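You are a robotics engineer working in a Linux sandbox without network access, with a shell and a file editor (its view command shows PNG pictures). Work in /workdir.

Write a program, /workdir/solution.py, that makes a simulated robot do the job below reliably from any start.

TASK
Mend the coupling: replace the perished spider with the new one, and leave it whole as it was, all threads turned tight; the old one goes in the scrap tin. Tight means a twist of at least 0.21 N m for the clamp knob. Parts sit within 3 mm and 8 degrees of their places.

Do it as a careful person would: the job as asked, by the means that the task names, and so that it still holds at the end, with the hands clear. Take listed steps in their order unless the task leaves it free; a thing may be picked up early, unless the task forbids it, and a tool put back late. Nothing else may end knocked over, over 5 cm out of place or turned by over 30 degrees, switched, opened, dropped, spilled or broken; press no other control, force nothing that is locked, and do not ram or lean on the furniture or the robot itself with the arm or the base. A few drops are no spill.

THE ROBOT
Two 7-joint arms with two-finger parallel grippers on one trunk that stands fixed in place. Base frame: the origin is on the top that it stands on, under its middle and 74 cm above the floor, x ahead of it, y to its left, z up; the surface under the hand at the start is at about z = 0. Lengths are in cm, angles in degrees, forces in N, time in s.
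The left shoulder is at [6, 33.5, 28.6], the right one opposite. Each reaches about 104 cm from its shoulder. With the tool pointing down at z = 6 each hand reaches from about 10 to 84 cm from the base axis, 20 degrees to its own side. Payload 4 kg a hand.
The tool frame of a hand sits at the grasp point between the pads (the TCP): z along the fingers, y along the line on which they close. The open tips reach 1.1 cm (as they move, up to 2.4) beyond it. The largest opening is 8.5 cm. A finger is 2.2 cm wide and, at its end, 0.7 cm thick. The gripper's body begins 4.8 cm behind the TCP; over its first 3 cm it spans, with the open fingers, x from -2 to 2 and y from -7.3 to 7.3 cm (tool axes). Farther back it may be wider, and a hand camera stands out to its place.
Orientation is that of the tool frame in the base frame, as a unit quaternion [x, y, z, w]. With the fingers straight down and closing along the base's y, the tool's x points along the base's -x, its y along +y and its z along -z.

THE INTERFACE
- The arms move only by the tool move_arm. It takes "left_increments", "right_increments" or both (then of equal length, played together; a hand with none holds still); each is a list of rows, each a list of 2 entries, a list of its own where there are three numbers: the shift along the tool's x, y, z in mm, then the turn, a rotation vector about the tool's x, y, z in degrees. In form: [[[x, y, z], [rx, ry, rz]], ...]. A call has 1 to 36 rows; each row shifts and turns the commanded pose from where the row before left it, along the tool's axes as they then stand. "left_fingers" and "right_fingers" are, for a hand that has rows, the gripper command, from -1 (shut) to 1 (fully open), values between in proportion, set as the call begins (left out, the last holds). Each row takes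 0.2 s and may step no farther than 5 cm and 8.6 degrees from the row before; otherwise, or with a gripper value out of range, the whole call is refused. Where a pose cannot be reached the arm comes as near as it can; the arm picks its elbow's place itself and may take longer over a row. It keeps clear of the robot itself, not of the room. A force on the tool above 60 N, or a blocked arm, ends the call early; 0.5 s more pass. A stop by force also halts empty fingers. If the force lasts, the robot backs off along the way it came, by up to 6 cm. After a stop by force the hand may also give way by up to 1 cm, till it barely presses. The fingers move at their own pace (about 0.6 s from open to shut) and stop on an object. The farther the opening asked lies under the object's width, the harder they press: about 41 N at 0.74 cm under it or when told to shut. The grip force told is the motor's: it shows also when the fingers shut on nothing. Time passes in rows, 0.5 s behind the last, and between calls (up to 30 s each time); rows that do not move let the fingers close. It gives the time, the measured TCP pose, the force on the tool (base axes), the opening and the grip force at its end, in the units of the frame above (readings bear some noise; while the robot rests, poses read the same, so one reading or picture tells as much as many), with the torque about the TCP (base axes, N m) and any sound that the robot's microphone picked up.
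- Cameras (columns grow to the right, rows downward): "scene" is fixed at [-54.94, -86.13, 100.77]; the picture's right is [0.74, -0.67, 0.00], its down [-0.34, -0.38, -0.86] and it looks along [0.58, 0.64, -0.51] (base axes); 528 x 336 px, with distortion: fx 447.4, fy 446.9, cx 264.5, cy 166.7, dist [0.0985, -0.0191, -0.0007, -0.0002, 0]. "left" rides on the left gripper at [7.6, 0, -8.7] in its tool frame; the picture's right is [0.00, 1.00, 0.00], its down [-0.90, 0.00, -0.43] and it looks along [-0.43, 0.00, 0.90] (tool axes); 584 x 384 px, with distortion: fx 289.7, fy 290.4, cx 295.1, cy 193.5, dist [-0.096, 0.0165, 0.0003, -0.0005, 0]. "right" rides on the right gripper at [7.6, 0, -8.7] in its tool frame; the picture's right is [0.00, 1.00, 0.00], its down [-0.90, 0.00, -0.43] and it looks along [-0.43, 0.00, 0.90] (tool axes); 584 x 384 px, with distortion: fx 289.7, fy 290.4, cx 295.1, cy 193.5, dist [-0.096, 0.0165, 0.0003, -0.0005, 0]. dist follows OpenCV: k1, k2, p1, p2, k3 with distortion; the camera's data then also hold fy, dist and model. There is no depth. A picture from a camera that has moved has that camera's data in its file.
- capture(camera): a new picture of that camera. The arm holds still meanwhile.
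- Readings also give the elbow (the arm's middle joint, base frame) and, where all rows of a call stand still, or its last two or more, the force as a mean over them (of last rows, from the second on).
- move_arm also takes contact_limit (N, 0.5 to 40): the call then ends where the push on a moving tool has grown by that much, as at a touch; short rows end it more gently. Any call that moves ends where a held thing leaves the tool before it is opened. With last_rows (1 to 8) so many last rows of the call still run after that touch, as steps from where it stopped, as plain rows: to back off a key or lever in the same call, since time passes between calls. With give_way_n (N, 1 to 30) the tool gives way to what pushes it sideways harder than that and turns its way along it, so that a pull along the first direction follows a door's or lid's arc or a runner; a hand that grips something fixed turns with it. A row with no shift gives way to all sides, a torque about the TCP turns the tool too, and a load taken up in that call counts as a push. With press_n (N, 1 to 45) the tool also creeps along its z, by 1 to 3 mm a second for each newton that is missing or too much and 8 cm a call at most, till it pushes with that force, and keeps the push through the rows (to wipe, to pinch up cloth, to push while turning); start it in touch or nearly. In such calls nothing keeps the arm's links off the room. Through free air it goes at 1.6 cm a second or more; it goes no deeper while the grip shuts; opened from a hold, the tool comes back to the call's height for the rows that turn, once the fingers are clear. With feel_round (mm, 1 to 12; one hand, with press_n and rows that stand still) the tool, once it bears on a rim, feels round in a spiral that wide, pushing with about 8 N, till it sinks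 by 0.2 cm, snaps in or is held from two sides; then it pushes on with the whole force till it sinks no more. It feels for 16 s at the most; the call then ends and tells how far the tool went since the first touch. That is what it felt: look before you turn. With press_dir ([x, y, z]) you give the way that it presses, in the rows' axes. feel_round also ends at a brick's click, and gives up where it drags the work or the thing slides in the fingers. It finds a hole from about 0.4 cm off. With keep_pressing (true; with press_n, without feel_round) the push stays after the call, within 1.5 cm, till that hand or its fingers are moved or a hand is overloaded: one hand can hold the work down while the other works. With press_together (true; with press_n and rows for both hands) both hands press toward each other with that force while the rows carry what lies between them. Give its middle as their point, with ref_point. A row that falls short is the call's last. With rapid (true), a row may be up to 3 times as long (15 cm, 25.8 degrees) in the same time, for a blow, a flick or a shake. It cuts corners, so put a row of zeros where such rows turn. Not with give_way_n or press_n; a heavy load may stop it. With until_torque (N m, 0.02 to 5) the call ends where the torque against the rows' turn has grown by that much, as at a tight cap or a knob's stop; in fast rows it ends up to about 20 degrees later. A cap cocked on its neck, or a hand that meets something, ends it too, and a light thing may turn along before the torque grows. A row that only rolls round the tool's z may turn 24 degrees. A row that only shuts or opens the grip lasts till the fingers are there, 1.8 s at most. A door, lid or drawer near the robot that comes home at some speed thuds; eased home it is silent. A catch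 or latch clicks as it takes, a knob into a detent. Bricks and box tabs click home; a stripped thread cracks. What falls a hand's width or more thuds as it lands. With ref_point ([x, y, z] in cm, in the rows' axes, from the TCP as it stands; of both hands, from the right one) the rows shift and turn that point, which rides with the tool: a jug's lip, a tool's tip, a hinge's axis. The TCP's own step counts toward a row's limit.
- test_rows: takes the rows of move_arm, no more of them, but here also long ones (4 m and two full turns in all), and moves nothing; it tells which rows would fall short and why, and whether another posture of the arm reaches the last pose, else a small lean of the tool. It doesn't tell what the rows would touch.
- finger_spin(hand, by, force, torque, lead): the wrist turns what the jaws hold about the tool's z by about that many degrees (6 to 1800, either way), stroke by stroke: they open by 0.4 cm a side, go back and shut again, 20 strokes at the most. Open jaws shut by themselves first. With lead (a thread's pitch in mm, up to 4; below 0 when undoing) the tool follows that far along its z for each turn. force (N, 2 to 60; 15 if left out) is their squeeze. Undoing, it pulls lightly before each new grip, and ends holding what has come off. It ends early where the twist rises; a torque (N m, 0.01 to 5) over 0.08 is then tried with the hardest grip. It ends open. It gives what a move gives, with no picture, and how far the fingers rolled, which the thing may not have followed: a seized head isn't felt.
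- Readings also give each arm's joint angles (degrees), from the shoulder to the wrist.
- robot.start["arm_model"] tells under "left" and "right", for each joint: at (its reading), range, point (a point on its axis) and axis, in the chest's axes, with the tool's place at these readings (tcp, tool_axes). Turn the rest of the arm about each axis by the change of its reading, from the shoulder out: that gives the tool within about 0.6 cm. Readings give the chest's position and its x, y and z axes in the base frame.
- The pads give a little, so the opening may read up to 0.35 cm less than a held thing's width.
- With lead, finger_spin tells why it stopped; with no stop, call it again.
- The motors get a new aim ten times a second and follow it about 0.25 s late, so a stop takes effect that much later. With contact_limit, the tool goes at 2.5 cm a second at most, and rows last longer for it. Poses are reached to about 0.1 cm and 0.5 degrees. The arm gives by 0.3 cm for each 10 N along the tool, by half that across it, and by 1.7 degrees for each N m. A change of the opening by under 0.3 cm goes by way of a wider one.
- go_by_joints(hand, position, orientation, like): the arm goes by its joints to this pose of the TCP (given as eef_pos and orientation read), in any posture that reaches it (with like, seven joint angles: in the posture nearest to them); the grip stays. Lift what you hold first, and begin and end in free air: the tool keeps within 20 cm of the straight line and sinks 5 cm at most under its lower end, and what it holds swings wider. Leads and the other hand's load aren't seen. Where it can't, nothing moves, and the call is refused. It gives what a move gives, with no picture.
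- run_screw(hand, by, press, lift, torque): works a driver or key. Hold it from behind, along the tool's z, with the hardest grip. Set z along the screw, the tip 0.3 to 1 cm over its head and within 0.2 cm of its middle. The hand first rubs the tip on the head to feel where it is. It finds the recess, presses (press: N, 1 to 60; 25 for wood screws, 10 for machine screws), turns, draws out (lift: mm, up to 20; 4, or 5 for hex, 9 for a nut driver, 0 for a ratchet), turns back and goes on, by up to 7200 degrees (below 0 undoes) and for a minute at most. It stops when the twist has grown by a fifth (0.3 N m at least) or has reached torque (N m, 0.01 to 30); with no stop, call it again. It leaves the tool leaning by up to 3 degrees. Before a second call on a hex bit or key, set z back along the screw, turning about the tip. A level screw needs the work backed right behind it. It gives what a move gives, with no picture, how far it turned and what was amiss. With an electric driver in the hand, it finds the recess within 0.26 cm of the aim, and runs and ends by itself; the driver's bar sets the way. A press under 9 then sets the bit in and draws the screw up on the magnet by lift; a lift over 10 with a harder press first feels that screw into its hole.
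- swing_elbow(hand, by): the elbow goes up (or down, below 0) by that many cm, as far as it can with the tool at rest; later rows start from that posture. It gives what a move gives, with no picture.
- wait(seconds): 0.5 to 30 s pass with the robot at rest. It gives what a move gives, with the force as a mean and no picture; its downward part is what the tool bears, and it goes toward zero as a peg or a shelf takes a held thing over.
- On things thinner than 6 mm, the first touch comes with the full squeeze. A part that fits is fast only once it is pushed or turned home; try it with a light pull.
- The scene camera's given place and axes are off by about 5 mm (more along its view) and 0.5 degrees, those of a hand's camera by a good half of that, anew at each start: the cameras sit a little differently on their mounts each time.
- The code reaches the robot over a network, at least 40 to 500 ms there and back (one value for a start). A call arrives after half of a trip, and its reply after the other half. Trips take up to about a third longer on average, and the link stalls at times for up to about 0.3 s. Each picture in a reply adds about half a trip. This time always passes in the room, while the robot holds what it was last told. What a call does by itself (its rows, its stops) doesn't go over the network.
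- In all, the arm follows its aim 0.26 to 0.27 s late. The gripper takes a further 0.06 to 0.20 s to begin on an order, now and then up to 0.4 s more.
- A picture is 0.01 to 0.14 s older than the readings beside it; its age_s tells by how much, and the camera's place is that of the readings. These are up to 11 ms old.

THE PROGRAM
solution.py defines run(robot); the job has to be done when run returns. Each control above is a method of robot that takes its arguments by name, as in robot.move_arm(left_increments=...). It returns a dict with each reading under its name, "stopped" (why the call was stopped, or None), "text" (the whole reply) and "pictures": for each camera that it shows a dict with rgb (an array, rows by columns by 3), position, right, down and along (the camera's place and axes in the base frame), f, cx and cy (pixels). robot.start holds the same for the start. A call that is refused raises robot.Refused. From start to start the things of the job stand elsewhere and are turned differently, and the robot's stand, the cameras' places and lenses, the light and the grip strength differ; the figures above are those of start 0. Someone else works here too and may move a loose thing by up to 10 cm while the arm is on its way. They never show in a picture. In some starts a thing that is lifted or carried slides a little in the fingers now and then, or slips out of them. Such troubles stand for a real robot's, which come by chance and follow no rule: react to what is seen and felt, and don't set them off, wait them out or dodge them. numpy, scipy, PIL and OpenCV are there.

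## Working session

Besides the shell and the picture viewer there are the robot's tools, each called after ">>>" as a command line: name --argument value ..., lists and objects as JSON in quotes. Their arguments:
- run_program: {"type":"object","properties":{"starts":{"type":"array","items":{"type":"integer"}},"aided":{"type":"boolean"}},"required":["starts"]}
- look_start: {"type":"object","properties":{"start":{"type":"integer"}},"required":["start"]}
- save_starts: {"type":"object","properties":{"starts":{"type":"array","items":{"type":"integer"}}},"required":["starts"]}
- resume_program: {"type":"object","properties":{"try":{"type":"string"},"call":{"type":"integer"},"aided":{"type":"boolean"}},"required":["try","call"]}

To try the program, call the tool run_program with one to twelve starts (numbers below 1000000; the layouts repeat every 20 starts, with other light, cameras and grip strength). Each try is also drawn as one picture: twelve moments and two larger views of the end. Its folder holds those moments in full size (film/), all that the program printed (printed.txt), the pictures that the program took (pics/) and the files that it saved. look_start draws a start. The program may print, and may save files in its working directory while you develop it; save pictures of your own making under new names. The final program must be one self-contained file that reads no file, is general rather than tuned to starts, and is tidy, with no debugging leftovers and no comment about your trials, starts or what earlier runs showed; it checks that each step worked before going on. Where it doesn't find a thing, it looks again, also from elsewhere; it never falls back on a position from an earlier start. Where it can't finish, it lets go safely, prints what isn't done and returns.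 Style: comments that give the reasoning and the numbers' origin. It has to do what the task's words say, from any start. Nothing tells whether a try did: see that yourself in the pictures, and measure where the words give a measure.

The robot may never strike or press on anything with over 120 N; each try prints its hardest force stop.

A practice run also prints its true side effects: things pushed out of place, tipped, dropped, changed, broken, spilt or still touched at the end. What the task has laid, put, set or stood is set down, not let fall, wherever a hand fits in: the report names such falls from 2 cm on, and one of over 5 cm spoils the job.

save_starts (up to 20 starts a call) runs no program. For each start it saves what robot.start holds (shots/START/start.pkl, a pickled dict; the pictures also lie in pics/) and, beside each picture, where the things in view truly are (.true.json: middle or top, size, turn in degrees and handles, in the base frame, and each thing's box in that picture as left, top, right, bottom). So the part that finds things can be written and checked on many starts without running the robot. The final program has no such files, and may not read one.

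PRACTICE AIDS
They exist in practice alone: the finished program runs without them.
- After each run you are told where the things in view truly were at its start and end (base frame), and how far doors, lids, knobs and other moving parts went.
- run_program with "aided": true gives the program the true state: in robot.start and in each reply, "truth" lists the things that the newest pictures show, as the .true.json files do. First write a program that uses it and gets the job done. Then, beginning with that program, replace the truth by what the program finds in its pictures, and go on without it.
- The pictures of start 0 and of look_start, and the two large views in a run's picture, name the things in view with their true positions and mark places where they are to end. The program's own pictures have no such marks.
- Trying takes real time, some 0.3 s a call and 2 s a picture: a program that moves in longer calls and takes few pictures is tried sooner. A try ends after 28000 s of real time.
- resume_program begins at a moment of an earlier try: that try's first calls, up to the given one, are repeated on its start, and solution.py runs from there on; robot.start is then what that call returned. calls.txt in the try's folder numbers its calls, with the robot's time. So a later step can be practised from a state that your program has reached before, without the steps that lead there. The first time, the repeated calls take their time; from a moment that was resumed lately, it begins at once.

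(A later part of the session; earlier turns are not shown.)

```bash
cd /workdir; cat src/f_*.py src/g_*.py
```

```text
# ---------------------------------------------------------------- the hand

class Setback(Exception):
    """A step went wrong in a way that another try may mend."""


class Slipped(Setback):
    def __init__(self, part):
        super().__init__(f"the {part.name} has left the fingers")
        self.part = part


STILL = [[0.0, 0.0, 0.0], [0.0, 0.0, 0.0]]
WIDEST = 8.52
HALF_TURN = frame(axes=turn("Z", 180))


def loose(width):
    """The opening with which the fingers pass something of this width."""
    return width + min(width, 1.4)


def steepest(closing):
    """The way down that is square to the closing line: along it the open pads slip over what lies between them."""
    return unit(closing * closing[2] - UP)


def over(tool, height):
    return shifted(tool, -height * steepest(tool[:3, 1]))


def down(yaw):
    """The tool pointing straight down, with its camera on the side opposite to the heading yaw."""
    return turn("Z", yaw) @ np.diag([-1.0, 1.0, -1.0])


def lean_and_yaw(pose):
    """The tool's orientation as a lean (a level rotation vector, in degrees) applied to down(yaw)."""
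    lean = unit(np.cross(-UP, pose[:3, 2])) * angle_between(-UP, pose[:3, 2])
    return lean, bearing(-Rotation.from_rotvec(-np.radians(lean)).apply(pose[:3, 0]))


def difference(start, goal):
    """The step by which nudged() takes start to goal."""
    return np.r_[goal[:3, 3] - start[:3, 3], np.degrees(Rotation.from_matrix(goal[:3, :3] @ start[:3, :3].T).as_rotvec())]


def near(a, b, distance, angle):
    step = difference(a, b)
    return np.linalg.norm(step[:3]) < distance and np.linalg.norm(step[3:]) < angle


def way(start, goal, sweep=None, stride=4.0):
    """The poses of a straight move in rows that the robot takes (under 5 cm and 8.6 degrees), gentle at
    both ends. sweep is the change of yaw, where it is not to be the shortest."""
    (lean, yaw), (last_lean, last_yaw) = lean_and_yaw(start), lean_and_yaw(goal)
    sweep = wrap(last_yaw - yaw) if sweep is None else sweep
    shift = goal[:3, 3] - start[:3, 3]
    count = math.ceil(max(np.linalg.norm(shift) / stride, (abs(sweep) + np.linalg.norm(last_lean - lean)) / 7.5))
    shares = np.cumsum([0.5] + [1] * (count - 1) + [0.5, 0.2] if count > 1 else [1])
    return [frame(start[:3, 3] + s * shift,
                  Rotation.from_rotvec(np.radians(lean + s * (last_lean - lean))).as_matrix() @ down(yaw + s * sweep))
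            for s in shares / shares[-1]]


@lru_cache
def hand_balls(opening):
    """The hand as balls (x, y, z, radius) in the tool's frame: pads, links, body, wrist and camera."""
    tip, inner = fingertip(opening), opening / 2
    finger = [(x, inner + y, tip - 0.1, 0.1) for x in (-1, 0, 1) for y in (0.1, 0.6)]
    finger += [(x, inner + r, tip - back, r) for x in (-0.6, 0.6) for back, r in ((0.9, 0.45), (1.9, 0.55), (2.9, 0.7))]
    finger += [(x, inner + 1.7, tip - back, 1.1) for x in (-0.8, 0.8) for back in (4.7, 6.2)]
    finger += [(0, y, -6.8, 2.0) for y in (1.2, inner + 1.1)]
    rest = [(0, 0, -11, 4.2), (0, 0, -16, 5), (0, 0, -23, 5.5), (0, 0, -31, 6.5), (7.8, 0, -9.6, 2.8), (4.5, 0, -11, 2.5)]
    return np.array([(x, side * y, z, r) for x, y, z, r in finger for side in (-1, 1)] + rest)


class Hand:
    """One arm with its gripper and camera. Each move is reckoned from the measured pose."""

    def __init__(self, robot, side):
        self.robot, self.side, self.outward = robot, side, 1 if side == "left" else -1
        start, picture = robot.start, robot.start["pictures"][side]
        chest = frame(start["chest position"], np.transpose(start["chest axes"]))
        self.shoulder = apply(chest, start["arm_model"][side]["point"][1])
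        self.load, self.width = None, 0.0  # the part between the fingers, and its width there
        self.note(start)
        axes = Rotation.from_matrix(np.transpose([picture[name] for name in ("right", "down", "along")]))
        self.mount = inverse(self.tool) @ frame(picture["position"], axes.as_matrix())
        self.balance = 1.0

    def note(self, reply):
        def reading(name):
            return reply[f"{self.side}_{name}"]

        self.tool = frame(reading("eef_pos"), Rotation.from_quat(reading("orientation")).as_matrix())
        self.opening, self.torque, self.last_joint = reading("gripper_width"), reading("ft_torque"), reading("joint angles")[6]

    def look(self):
        picture = self.robot.capture(camera=self.side)["pictures"][self.side]
        return View(picture, self.tool, self.mount, self.opening, self.balance)

    def azimuth(self, pose):
        """The way from the shoulder to the wrist's middle, which is 31 cm behind the TCP."""
        return bearing(apply(pose, (0, 0, -31)) - self.shoulder)

    def twist(self, pose):
        """About how far the last joint is turned from the middle of its range of 350 degrees."""
        return wrap(lean_and_yaw(pose)[1] + 180 - self.azimuth(pose))

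    def upright(self, place, twist=0.0):
        return frame(place, down(bearing(np.subtract(place, self.shoulder)) - 180 + twist))

    def sweep_to(self, goal):
        """The change of yaw that takes the tool to the goal without passing the last joint's end."""
        wound = -self.outward * self.last_joint
        wound += wrap(self.twist(self.tool) - wound)
        return wrap(self.azimuth(goal) - self.azimuth(self.tool)) + self.twist(goal) - wound

    def may_reach(self, pose):
        """A quick first test: by the arm model, the wrist gets 24.3 to 73.4 cm from the shoulder. It is never
        taken behind the shoulder, where nothing is known of the room."""
        stretch = np.linalg.norm(apply(pose, (0, 0, -31)) - self.shoulder)
        return 25.5 < stretch < 72 and abs(self.twist(pose)) < 125 and abs(self.azimuth(pose)) < 95

    def rows(self, start, poses):
        steps = [inverse(a) @ b for a, b in zip([start] + poses, poses)]
        return [[(10 * s[:3, 3]).tolist(), np.degrees(Rotation.from_matrix(s[:3, :3]).as_rotvec()).tolist()] for s in steps]

    def reaches(self, poses):
        some = poses[::-math.ceil(len(poses) / 36)][::-1]
        return "every row is in reach" in self.robot.test_rows(**{f"{self.side}_increments": self.rows(self.tool, some)})["text"]

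    def raise_elbow(self):
        """Turns of the wrist take the elbow round with them, towards the trunk or the room; this undoes that."""
        self.note(self.robot.swing_elbow(hand=self.side, by=30))

    def play(self, rows, **options):
        """Runs the rows and returns why they were stopped, if they were."""
        reply = self.robot.move_arm(**{f"{self.side}_increments": rows}, **options)
        self.note(reply)
        # The fingers are told to close 0.8 under a part's width; with the part they stay within 0.35 of it.
        if self.load and (self.opening < self.width - 0.55 or "left the tool" in (reply["stopped"] or "")):
            lost, self.load = self.load, None
            raise Slipped(lost)
        return reply["stopped"]

    def follow(self, poses, **options):
        """As play, for poses. An arm that cannot reach falls short without a stop, so the arrival is checked."""
        rows = self.rows(self.tool, poses)
        for first in range(0, len(rows), 36):
            if stopped := self.play(rows[first:first + 36], **options):
                return stopped
        return None if near(self.tool, poses[-1], 1.0, 4.0) else "the arm fell short"

    def go(self, poses):
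        if stopped := self.follow(poses):
            raise Setback(f"a move through free air failed: {stopped}")

    def settle(self, place):
        """The joints' play leaves the tool up to 0.2 cm beside a place; a few damped shifts take most of that out."""
        for _ in range(3):
            if apart(self.tool[:3, 3], place) > 0.07:
                self.go([shifted(self.tool, 0.6 * at(place - self.tool[:3, 3], 0))])

    def feel(self, rise, force, along=UP):
        """Goes straight up or down in short rows; True if a push of that force ended the move."""
        goal = shifted(self.tool, along * rise)
        return bool(self.follow(way(self.tool, goal, stride=max(0.1, abs(rise) / 20)), contact_limit=force))

    def fingers(self, opening):
        self.play([STILL], **{f"{self.side}_fingers": min(2 * opening / WIDEST - 1, 1.0)})

    def grip(self, part, width):
        """0.8 cm under the width gives the whole squeeze."""
        self.fingers(width - 0.8)
        self.load, self.width = part, width
        if abs(self.opening - width) > 0.5:
            self.release()
            raise Setback(f"the fingers did not close on the {part.name}")

    def release(self):
        self.load = None
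        self.fingers(loose(max(self.opening, self.width)))

    def roll(self, angle, pitch=0.0, **options):
        """Turns about the tool's own axis, clockwise from above, following a thread of that pitch."""
        count = math.ceil(abs(angle) / 24)
        return self.play([[[0.0, 0.0, 10 * pitch * angle / 360 / count], [0.0, 0.0, angle / count]]] * count, **options)


# ---------------------------------------------------------------- what stands on the bench

SHAFT_TIP = BOARD + 12.8
JAW_ROOTS = BOARD + 7.8  # the face of the lower hub, on which the spider lies
JAW_TOPS = JAW_ROOTS + 1.4


def block(pose, half_x, half_y, corner, top):
    """An upright prism with round corners that stands on the table; with no half sizes, a cylinder."""
    return (*pose[:2, 3], *unit(pose[:2, 0] + 1e-9), half_x, half_y, corner, top)


def clearance(blocks, pose, balls=np.zeros((1, 4))):
    """The least gap between the blocks and the balls that ride with the pose, or else its origin."""
    x, y, cos, sin, half_x, half_y, corner, top = blocks.T
    px, py, pz = apply(pose, balls[:, :3]).T[:, :, None]
    along, across = np.abs((px - x) * cos + (py - y) * sin) - half_x, np.abs((py - y) * cos - (px - x) * sin) - half_y

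    def outside(a, b):
        return np.hypot(np.maximum(a, 0), np.maximum(b, 0)) + np.minimum(np.maximum(a, b), 0)

    return (outside(outside(along, across) - corner, pz - top) - balls[:, 3:]).min()


class Bench:
    """Where things were last seen. The board is a fixture round the pump; its sizes are from plan views."""

    def __init__(self, pump, shoulders):
        self.pump, self.shoulders = pump, shoulders
        self.things = {part: self.seat(part) for part in (KNOB, HUB, OLD)}
        self.astray = set()  # things that were not found again there; the place is shunned till they are found
        self.felt = []  # blocks for whatever was met where the board should have been bare

    @property
    def shaft(self):
        return self.pump[:3, 3]

    def seat(self, part, spin=0.0):
        return self.pump @ frame(UP * part.seat, turn("Z", spin))

    def on_shaft(self, pose):
        return apart(pose[:3, 3], self.shaft) < 1.0 and pose[2, 3] > JAW_ROOTS

    def in_tin(self, place):
        return TIN in self.things and all(np.abs(apply(inverse(self.things[TIN]), place)[:2]) < (4.7, 5.7))

    def within(self, place, margin):
        """Whether the place is over the board or no farther than margin from it."""
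        return all(np.abs(apply(inverse(self.pump), place)[:2]) < np.add((15.5, 36), margin))

    def fallen(self, part, pose):
        """Notes that the part has fallen from this pose; it is looked for below it first."""
        self.things[part] = part.shape.resting(pose[:3, 3], np.eye(3), BOARD)
        self.astray.add(part)

    def floor(self, place):
        return BOARD + 0.4 if self.in_tin(place) else BOARD if self.within(place, 0) else 0.0

    def floors(self):
        blocks = [block(self.pump, 200, 200, 0, 0), block(self.pump, 15.5, 36, 0, BOARD)]
        return np.array(blocks + [block(self.things[TIN], 4.7, 5.7, 0, BOARD + 0.4)] if TIN in self.things else blocks)

    def obstacles(self, but=None):
        def fixed(x, y, half_x, half_y, corner, height):
            return block(self.pump @ frame((x, y, 0)), half_x, half_y, corner, BOARD + height)

        blocks = [fixed(0, 0, 4.2, 5.7, 0.8, 1.5), fixed(0, 0, 6.2, 4.8, 0, 1.2), fixed(0, 0, 3.1, 7.6, 0, 1.2),  # foot, cleats
                  fixed(0, 0, 0, 5.4, 1.5, 4.2), fixed(0, 0, 0, 0, 4.3, 5.2),  # ports, casing
                  fixed(0, 0, 0, 0, 2.2, JAW_TOPS - BOARD), fixed(0, 0, 0, 0, 0.4, SHAFT_TIP - BOARD),
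                  fixed(-2, -18.5, 3, 1.7, 0, 1.2)]  # the two rails
        # The leaflet stands 17.2 to 19.4 behind the shaft, and so behind any part that has fallen at its foot.
        # It leans back by 0.5 cm for each cm of height; the other belongings stand farther back still.
        fallen = apply(inverse(self.pump), self.things[but][:3, 3])[0] + 0.8 * but.size if but in self.things else 0
        blocks += [fixed(np.clip(fallen, 17.2, 19.4) + 0.45 * z + 30, 0, 30, 100, 0, z) for z in np.arange(0, 27, BOARD)]
        blocks += [block(frame(shoulder), 0, 0, 6.5, shoulder[2] + 6) for shoulder in self.shoulders]
        for part, pose in self.things.items():
            if part is TIN:
                blocks += [block(pose @ frame((x, y, 0)), 0 if x else 4.8, 0 if y else 5.8, 0.25, BOARD + 2.8)
                           for x, y in ((4.85, 0), (-4.85, 0), (0, 5.85), (0, -5.85))]
            elif part is not but:
                radius = part.size if abs(pose[2, 2]) > 0.95 else part.shape.radius
                blocks.append(block(frame(pose[:3, 3]), 0, 0, radius, part.shape.top(pose)))
        return np.array(blocks + self.felt)

    def candidates(self, part, views):
        """(place, height of its support) where the views suggest the part, best first: on the bench, or on
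        top of something that stands on the board. The arms' own grey feet are left out."""
        obstacles = self.obstacles(but=part)
        found = [(merit, place, self.floor(place)) for merit, place in blobs(views, part, BOARD + 1.5)
                 if self.within(place, (12, 20)) and all(apart(place, shoulder) > 9 for shoulder in self.shoulders)]
        raised = [(merit, place, level - part.shape.top(frame()))
                  for level in np.arange(BOARD + 2.7, SHAFT_TIP + 3, 1.2) if part is not TIN
                  for merit, place in blobs(views, part, level)
                  if self.within(place, 0) and -1 < clearance(obstacles, frame(place)) < part.size]
        found += sorted(raised, key=lambda f: -f[0])[:2]
        return [(place, support) for _, place, support in sorted(found, key=lambda f: -f[0])]

    def ways_out(self, part, shoulder):
        """Level shifts of 4 cm for a part that is hemmed in, best first: they should give it room all the way,
        keep it on the board, and keep it where the hand can point straight down."""
        pose = self.things[part]
        foot = at(pose[:3, 3], part.shape.bottom(pose) + 0.7)
        walls = np.array([*self.obstacles(but=part), *(floor for floor in self.floors() if floor[-1] > pose[2, 3])])

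        def merit(shift):
            room = sum(clearance(walls, frame(foot + share * shift)) for share in (0.25, 0.5, 1))
            return room + 3 * self.within(foot + shift, -2) + 0.5 * min(apart(foot + shift, shoulder), 28)

        return sorted((4 * heading(a) for a in range(0, 360, 15)), key=merit, reverse=True)

    def free_spots(self, hand):
        """(cost, place) of the roomiest places on the board that the hand reaches pointing straight down."""
        obstacles, spots = self.obstacles(), []
        for x, y in itertools.product(range(-10, 11, 2), range(-30, 31, 2)):
            place = apply(self.pump, (x, y, 0))
            room = clearance(obstacles, frame(at(place, BOARD + 0.5)))
            if room > 4.5 and 28 < apart(place, hand.shoulder) < 55 and not self.in_tin(place):
                spots.append((3 * max(9 - room, 0) + 0.1 * apart(place, self.shaft), place))
        best = []
        for cost, place in sorted(spots, key=lambda s: s[0]):
            if all(apart(place, other) > 5 for _, other in best):
                best.append((cost, place))
        return best[:6]


# ---------------------------------------------------------------- ways to take a part and to lay it down
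# The tool may pitch about the line on which the fingers close: 40 degrees with the camera going down,
# 58 with it going up; beyond that, camera or body would come near the board. The difference between
# the pitch at taking and at laying down turns a fallen part upright, a quarter turn at a time.

PITCHES = range(-40, 57, 8)
MAKESHIFT, LAST_RESORT = 300, 500  # costs: those of proper grasps stay under 250
LEG_CLEAR = 1.65  # from this radius on, the gap between two legs takes a fingertip


def pitch_cost(pitch):
    if not -41 < pitch < 58:
        return math.inf
    return 0.15 * abs(pitch) + 25 * (pitch / (58 if pitch > 0 else 40)) ** 2


def slant_in_hand(part, axis):
    """The pitch at which the tool holds the part upright; axis is the part's, in the tool's frame."""
    return wrap(math.degrees(math.atan2(axis[0], -axis[2])), 180 if part.legged else 360)


def room_cost(obstacles, tool, width):
    """What it costs to come near things with the fingers closed on that width and open round it. The blocks
    are drawn generously and the last of the way is felt, so a seeming graze is allowed as a last resort."""
    gap = min(clearance(obstacles, tool, hand_balls(opening)) for opening in (width, loose(width)))
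    return 15 * max(1.2 - gap, 0) + LAST_RESORT * (gap < 0.1) if gap > -0.25 else math.inf


def holds(part, pose):
    """(point, closing line, width, makeshift) for each way to pinch the part. The proper one is across its middle.
    Makeshift ones need less room beside it, but serve only to carry it into the open."""
    axis, pinch = pose[:3, 2], apply(pose, UP * part.pinch)
    level = unit(np.cross(axis, UP)) if abs(axis[2]) < 0.999 and not part.legged else pose[:3, 0]
    for angle in range(0, 360, 60 if part.legged else 15):
        across = Rotation.from_rotvec(math.radians(angle) * axis).apply(level)
        yield pinch, across, 2 * part.size, False
        if part.legged:  # by the sides of one leg
            yield from [(pinch + LEG_CLEAR * across, side * np.cross(axis, across), LEG_WIDTH, True) for side in (-1, 1)]
        else:  # with the very tips of the fingers
            yield pinch + 0.6 * UP, across, 2 * part.size, True
    length = part.shape.top(frame()) - part.shape.bottom(frame())
    for point, higher, side in itertools.product(part.ends, (0, 0.6), (-1, 1)):
        yield apply(pose, point) + higher * UP, side * axis, length, True


def grasps(bench, part, pose):
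    """(cost, tool pose, width, makeshift) for each way to take the part; the cost counts how upright it can then be laid."""
    obstacles, floors = bench.obstacles(but=part), bench.floors()
    for point, closing, width, makeshift in holds(part, pose):
        ahead = steepest(closing)
        for pitch in PITCHES if abs(closing[2]) < 0.55 else ():
            axes = np.transpose([np.cross(closing, ahead), closing, ahead]) @ turn("Y", pitch)
            tool = frame(point - (fingertip(width) - part.bite) * axes[:, 2], axes)
            if width == LEG_WIDTH:  # the whole pad, 2.2 wide, has to stay out of the narrow root of the gaps
                leg = unit(point - pose[:3, 3])
                if leg @ axes[:, 2] > 0.1:
                    continue
                tool = shifted(tool, leg * (np.abs(leg @ axes) @ (1.1, 0, part.bite)))
            # A pitched pad comes down corner first, so it is held that much higher.
            higher = max(0.25 - clearance(floors, tool, hand_balls(width)), 0)
            if higher < 0.3 + 1.1 * abs(axes[2, 0]) * (not makeshift):
                tool = shifted(tool, UP * higher)
                slant = slant_in_hand(part, pose[:3, 2] @ axes)
                then = min(rest + pitch_cost(wrap(slant - side * rest)) for rest in part.rests for side in (-1, 1))
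                then = MAKESHIFT if makeshift else then
                yield pitch_cost(pitch) + then + 60 * abs(closing[2]) + room_cost(obstacles, tool, width), tool, width, makeshift


def placings(bench, part, grip, width, spots):
    """(cost, tool pose) for each way to lay the part down at one of the spots; grip is its pose in the hand."""
    obstacles, axis, rests = bench.obstacles(), grip[:3, 2], part.rests
    if abs(axis[1]) > 0.7:  # held by its ends, it can only be laid on its side
        axis, rests = -UP, (0, 20)
    elif part.legged and axis[2] > 0:
        axis = -axis
    closing = unit((0, 1, 0) - axis * axis[1])
    held = np.transpose([np.cross(closing, axis), closing, axis])  # the part's axis and the closing line, in the tool
    for slant, yaw in itertools.product({side * rest for rest in rests for side in (-1, 1)}, range(0, 360, 15)):
        axes = turn("ZY", yaw, slant) @ held.T
        pitch = math.degrees(math.atan2(axes[2, 0], -axes[2, 2]))
        for cost, place in spots if pitch_cost(pitch) < math.inf else ():
            tool = part.shape.resting(place, axes @ grip[:3, :3], bench.floor(place)) @ inverse(grip)
            yield cost + abs(slant) + pitch_cost(pitch) + room_cost(obstacles, tool, width), tool
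```

```bash
cd /workdir; sed -n 1,300p src/h_*.py
```

```text
# ---------------------------------------------------------------- the job

TRIES = 10  # at each step
CRUISE = 19.5  # the TCP's least height on its way: the fingertips then pass over the whole stack
HOVER = 4.5  # over a grasp: the fingertips are then higher than any of the parts can stand
THREAD = 0.125  # the knob's pitch
STROKE = 200  # a turn of the wrist that keeps well inside its range
TIGHT = 0.36  # N m: well over the 0.21 asked, since a reading scatters by about 0.04; the pads slip at about 0.65


class Job:
    def __init__(self, robot):
        self.hands = [Hand(robot, side) for side in ("left", "right")]
        self.hand = self.bench = None
        self.grip = None  # the held part's pose in the tool's frame
        self.failed = []  # grasps that did not work
        self.setbacks = 0  # at the present step
        self.jaws = None  # the heading of one of the lower hub's jaws, in the pump's frame

    def steps(self):
        return [("find the pump", self.survey),
                ("find the new spider", lambda: self.locate(NEW)),
                ("find the scrap tin", lambda: self.locate(TIN)),
                ("take off the clamp knob", lambda: self.put_aside(KNOB)),
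                ("take off the pulley hub", lambda: self.put_aside(HUB)),
                ("see how the jaws stand", self.read_jaws),
                ("put the perished spider in the scrap tin", self.scrap),
                ("fit the new spider", lambda: self.fit_on_shaft(NEW, self.jaws + 30)),
                ("fit the pulley hub", lambda: self.fit_on_shaft(HUB, self.jaws + 60)),
                ("screw the clamp knob tight", self.screw_on),
                ("check the scrap tin", lambda: self.scrapped() or self.scrap()),
                ("bring the hand clear", self.withdraw)]

    def persist(self, step, refused):
        """Each step starts from wherever its part is, so after a setback it is simply begun again."""
        for self.setbacks in range(TRIES):
            try:
                self.let_go()
                step()
                return True
            except (Setback, refused) as why:
                print(f"Trying again: {why}.")
                if isinstance(why, Slipped):
                    self.bench.fallen(why.part, self.hand.tool @ self.grip)
        return False

    def let_go(self):
        """Lays down whatever the hand holds, or leaves it where it is fast."""
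        hand = self.hand
        if hand and hand.load:
            if self.lift():
                self.set_down(self.bench.free_spots(hand))
            else:
                hand.release()

    def give_up(self, refused):
        """Ends with the hand empty and clear; a part for which no place is found is put down where it is."""
        def lower():
            if self.hand.load:
                self.hand.feel(-self.hand.load.shape.bottom(self.hand.tool @ self.grip), 4)
                self.hand.release()

        for step in (self.let_go, self.let_go, lower, self.withdraw) if self.hand else ():
            with suppress(Setback, refused):
                step()

    # ------------------------------------------------------------ getting about

    def route(self, goal):
        """Up, across and down, at the least height that clears everything; None if there is none."""
        hand = self.hand
        if near(hand.tool, goal, HOVER + 1, 10) and apart(hand.tool[:3, 3], goal[:3, 3]) < 1:
            return way(hand.tool, goal)
        balls, obstacles = hand_balls(round(hand.opening, 1)), self.bench.obstacles()
        if hand.load:
            balls = np.vstack([balls, (*self.grip[:3, 3], hand.load.shape.radius)])
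        for height in np.arange(max(hand.tool[2, 3], goal[2, 3], CRUISE), 46, 2):
            begin, end = (frame(at(pose[:3, 3], height), pose[:3, :3]) for pose in (hand.tool, goal))
            across = way(begin, end, hand.sweep_to(goal))
            if all(clearance(obstacles, pose, balls) > 0.5 for pose in across):
                return way(hand.tool, begin) + across + way(end, goal)
        return None

    def approach(self, options, above, purpose):
        """Each option begins with a cost and a tool pose. Goes to that height over the cheapest one that the arm
        can get to, and returns that option without its cost."""
        hand, raised = self.hand, False
        options = [option for option in options if option[0] < math.inf and hand.may_reach(option[1])]
        for _, tool, *more in sorted(options, key=lambda option: option[0] + 0.04 * abs(hand.twist(option[1])))[:60]:
            while route := self.route(over(tool, above)):
                if hand.reaches(route + way(route[-1], tool)):
                    hand.go(route)
                    return (tool, *more) if more else tool
                if raised:
                    break
                hand.raise_elbow()
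                raised = True
        # From high over the pump the way to all of the board is open, so the next try begins there.
        if (route := self.route(hand.upright(at(self.bench.shaft, 30)))) and hand.reaches(route):
            hand.go(route)
        raise Setback(f"no clear way to {purpose}")

    def look_at(self, place, height, twist=0):
        """A picture from over the place, or from as near to that as the arm and the surroundings allow.
        After a setback the wrist is turned a little further each time, so that no view is tried twice."""
        hand, obstacles, options = self.hand, self.bench.obstacles(), []
        twist += wrap(23 * self.setbacks, 60)
        for back, higher, more in itertools.product((0, 5, -5, 10, -10, 20), (0, 4, 8), (0, -25, 25)):
            tool = hand.upright(at(place, height + higher) - back * heading(bearing(place - hand.shoulder)), twist + more)
            if clearance(obstacles, tool, hand_balls(WIDEST)) > 1:
                options.append((abs(back) + higher + 0.3 * abs(more), tool))
        self.approach(options, 0, "a viewpoint")
        if not hand.load and hand.opening < WIDEST - 0.3:
            hand.fingers(WIDEST)
        return hand.look()

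    def withdraw(self):
        self.look_at(self.bench.shaft, 36)

    # ------------------------------------------------------------ finding things

    def survey(self):
        """Finds the pump, gives the work to the arm on its side, and calibrates that arm's camera."""
        self.hand = None

        def fly(hand, x, out, twist=0.0):
            """To a place that far out on the hand's own side, high over all that stands on the bench."""
            goal = hand.upright((x, out * hand.outward, 38), twist)
            hand.go(way(hand.tool, goal, hand.sweep_to(goal)))

        def park(hand, out):
            fly(hand, 35, out, hand.twist(hand.tool))  # with the wrist left as it is, the elbow does not swing out

        # The hand that starts farther out has shown that there is room on its side, so it looks first.
        hands = sorted(self.hands, key=lambda hand: -abs(hand.tool[1, 3]))
        park(hands[1], 18)
        for (x, out), hand in itertools.product([(35, 30), (45, 15), (25, 20)], hands):
            fly(hand, x, out)
            view = hand.look()
            if (pump := find_pump(view)) is not None:
                break
            park(hand, 25)
        else:
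            raise Setback("the pump is not in sight")
        idle = min(hands, key=lambda each: each.outward * pump[1, 3])
        park(idle, 50 - abs(pump[1, 3]))  # 14 cm past the board's end: out of the way, yet still over the bench
        if hand is idle:
            hand = next(each for each in hands if each is not idle)
            fly(hand, pump[0, 3] + 5, abs(pump[1, 3]))
            view = hand.look()
        hand.balance = hand.balance * white_balance(view, pump)
        self.hand, self.bench = hand, Bench(pump, [each.shoulder for each in hands])
        self.calibrate()

    def calibrate(self):
        """The camera's given place is up to 0.5 cm off, and the bores leave 0.1. Views of the bolts and the
        knob from two heights, with the wrist turned both ways, give its true place along with the pump's."""
        hand, bench = self.hand, self.bench
        views = [self.look_at(bench.shaft, height, twist)
                 for height, twist in ((36, 0), (30, 90), (21, 90), (21, 0), (30, -90), (21, -90))]
        pump, mount = bench.pump, hand.mount
        for within in (1.6, 0.6):
            for view in views:
                view.camera = view.tool @ mount
            sightings = [(view, *s) for view in views for s in sight_bolts(view, pump, within) + sight_knob(view, pump)]
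            if len(sightings) < 12:
                raise Setback("too little of the pump was seen")
            pump, mount, miss = adjust(sightings, bench.pump, hand.mount, np.array([3, 3, 5] + [0.4] * 6))
        if miss > 0.6:
            raise Setback("the views of the pump do not agree")
        hand.mount, self.bench = mount, Bench(pump, bench.shoulders)

    def follow_pump(self, view):
        """The pump has about 1 mm of play between its cleats."""
        sightings = [(view, *s) for s in sight_bolts(view, self.bench.pump, 0.6)]
        if len(sightings) >= 2:
            sigma = np.array([0.1, 0.1, 0.5] + [1e-6] * 6)
            self.bench.pump = adjust(sightings, self.bench.pump, self.hand.mount, sigma)[0]

    def locate(self, part):
        """The part's pose: where it was last seen, or else where a search finds it."""
        bench, tried = self.bench, []
        if part in bench.things and part not in bench.astray:
            return bench.things[part]
        for place in self.likely_places(part):
            if all(apart(place, other) > 5 for other in tried):
                tried.append(place)
                with suppress(Setback):  # a place that the hand cannot get to must not end the search
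                    if self.inspect(part, place):
                        return bench.things[part]
        raise Setback(f"the {part.name} is not in sight")

    def likely_places(self, part):
        """Where the part was last, then wherever its colour shows from high over the board's middle and ends."""
        if part in self.bench.things:
            yield self.bench.things[part][:3, 3]
        for y in (0, -25, 25):
            views = [self.look_at(apply(self.bench.pump, (0, y, 0)), 38, twist) for twist in (-25, 25)]
            yield from [place for place, _ in self.bench.candidates(part, views)[:6]]

    def inspect(self, part, place):
        """Looks for the part near the place from two sides, in whatever way it may lie; True if it is there."""
        bench = self.bench
        views = [self.look_at(place, max(CRUISE, place[2] + 8), twist) for twist in (40, -40)]
        spots = [(spot, support) for spot, support in bench.candidates(part, views) if apart(spot, place) < 13]
        found = [recognise(part, views, [part.shape.resting(spot, axes, support) for axes in attitudes(part)], 0.7 * part.size)
                 for spot, support in spots[:4]]
        if part is not TIN and apart(place, bench.shaft) < 4:  # it may have dropped back on the shaft, at any height
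            found += [recognise_near(part, views, shifted(bench.seat(part), UP * rise)) for rise in (-1.3, 0, 1.3, 2.6)]
        return bool(found) and self.remember(part, views, *max(found, key=lambda f: f[1]))

    def remember(self, part, views, pose, score):
        """Notes the pose if its score is enough. A fit's tilt is good to about 5 degrees, so a part that
        seems so nearly level is fitted again as level."""
        if score < part.sure:
            self.bench.astray.add(part)
            return False
        pose = part.normal(pose)
        if abs(pose[2, 2]) > math.cos(math.radians(6)) and part is not TIN:
            level = turn("ZX", bearing(pose[:3, 0]), 0 if pose[2, 2] > 0 else 180)
            pose = fit(part, frame(pose[:3, 3], level), views, [0.3, 0.3, 0.3, 1e-3, 1e-3, 5])[0]
        self.bench.things[part] = pose
        self.bench.astray.discard(part)
        return True

    def still_there(self, part, view):
        """Whether a new picture shows the part about where it was; its pose is brought up to date."""
        return self.remember(part, [view], *recognise_near(part, [view], self.bench.things[part]))

    def confirm(self, part, view):
        if not self.still_there(part, view):
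            raise Setback(f"the {part.name} is not where it was expected")
        return self.bench.things[part]

    def check_grip(self):
        """Measures how the part sits in the fingers, as it may slide there. Returns the picture."""
        hand, part = self.hand, self.hand.load
        view = hand.look()
        pose, score = recognise_near(part, [view], hand.tool @ self.grip)
        if score < part.sure - 0.1:
            raise Setback(f"the {part.name} is not seen well in the fingers")
        # The pads centre it and square it to themselves; what is left is a slide along them or a pivot between
        # them. A seeming pivot of less than a fit's own scatter, which is larger for a small part, is not believed.
        grip = inverse(hand.tool) @ pose
        pivoted = angle_between(grip[:3, 2], self.grip[:3, 2]) > (6 if part is KNOB else 2)
        axis = unit((grip if pivoted else self.grip)[:3, 2] * (1, 0, 1))
        first = unit(grip[:3, 0] - axis * (grip[:3, 0] @ axis))
        grip = frame(grip[:3, 3] * (1, 0, 1), np.transpose([first, np.cross(axis, first), axis]))
        pose = fit(part, hand.tool @ grip, [view], [0.3, 0.02, 0.3, 0.1, 0.4, 5], hand.tool[:3, :3])[0]
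        self.grip = inverse(hand.tool) @ pose
        return view

    # ------------------------------------------------------------ taking and laying down

    def pick(self, part):
        bench, pose = self.bench, self.locate(part)
        try:
            makeshift = self.close_on(part)
        except Setback as why:
            if part not in bench.astray and not bench.on_shaft(pose):  # it is there, but hard to get at
                print(f"Making room: {why}.")
                self.slide(part)
            raise
        if part is KNOB and bench.on_shaft(pose):
            self.unscrew()
        if not self.lift():
            raise Setback(f"the {part.name} does not come free")
        if makeshift:
            raise Setback(f"the {part.name} has to be laid in the open first")
        self.check_grip()

    def close_on(self, part):
        """Closes the fingers on the part; True if that could only be done in a makeshift hold."""
        hand, bench = self.hand, self.bench
        pose = bench.things[part]

        def has_failed(tool):
            return any(near(either, bad, 1.5, 20) for bad in self.failed for either in (tool, tool @ HALF_TURN))

        for _ in range(3):
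            options = [(cost + LAST_RESORT * has_failed(tool), tool, *more) for cost, tool, *more in grasps(bench, part, pose)]
            tool, width, makeshift = self.approach(options, HOVER, f"take the {part.name}")
            hand.fingers(loose(2 * part.size))
            # Someone may have moved it meanwhile, so it is looked at once more from just above.
            planned, pose = pose, self.confirm(part, hand.look())
            turned_by = abs(wrap(bearing(pose[:3, 0]) - bearing(planned[:3, 0]), 60)) * part.legged
            if max(turned_by, angle_between(pose[:3, 2], planned[:3, 2]) / 2) < 5 and apart(pose[:3, 3], planned[:3, 3]) < 0.7:
                break
        tool = shifted(tool, pose[:3, 3] - planned[:3, 3])
        if makeshift:
            hand.fingers(loose(width))
        hand.go(way(hand.tool, over(tool, HOVER - 1)))
        try:
            if hand.feel(HOVER - 1, 4, steepest(tool[:3, 1])) and hand.tool[2, 3] > tool[2, 3] + 0.4:
                raise Setback(f"the fingers met something beside the {part.name}")
            hand.settle(tool[:3, 3])
            self.grip = inverse(hand.tool) @ pose
            hand.grip(part, width)
```

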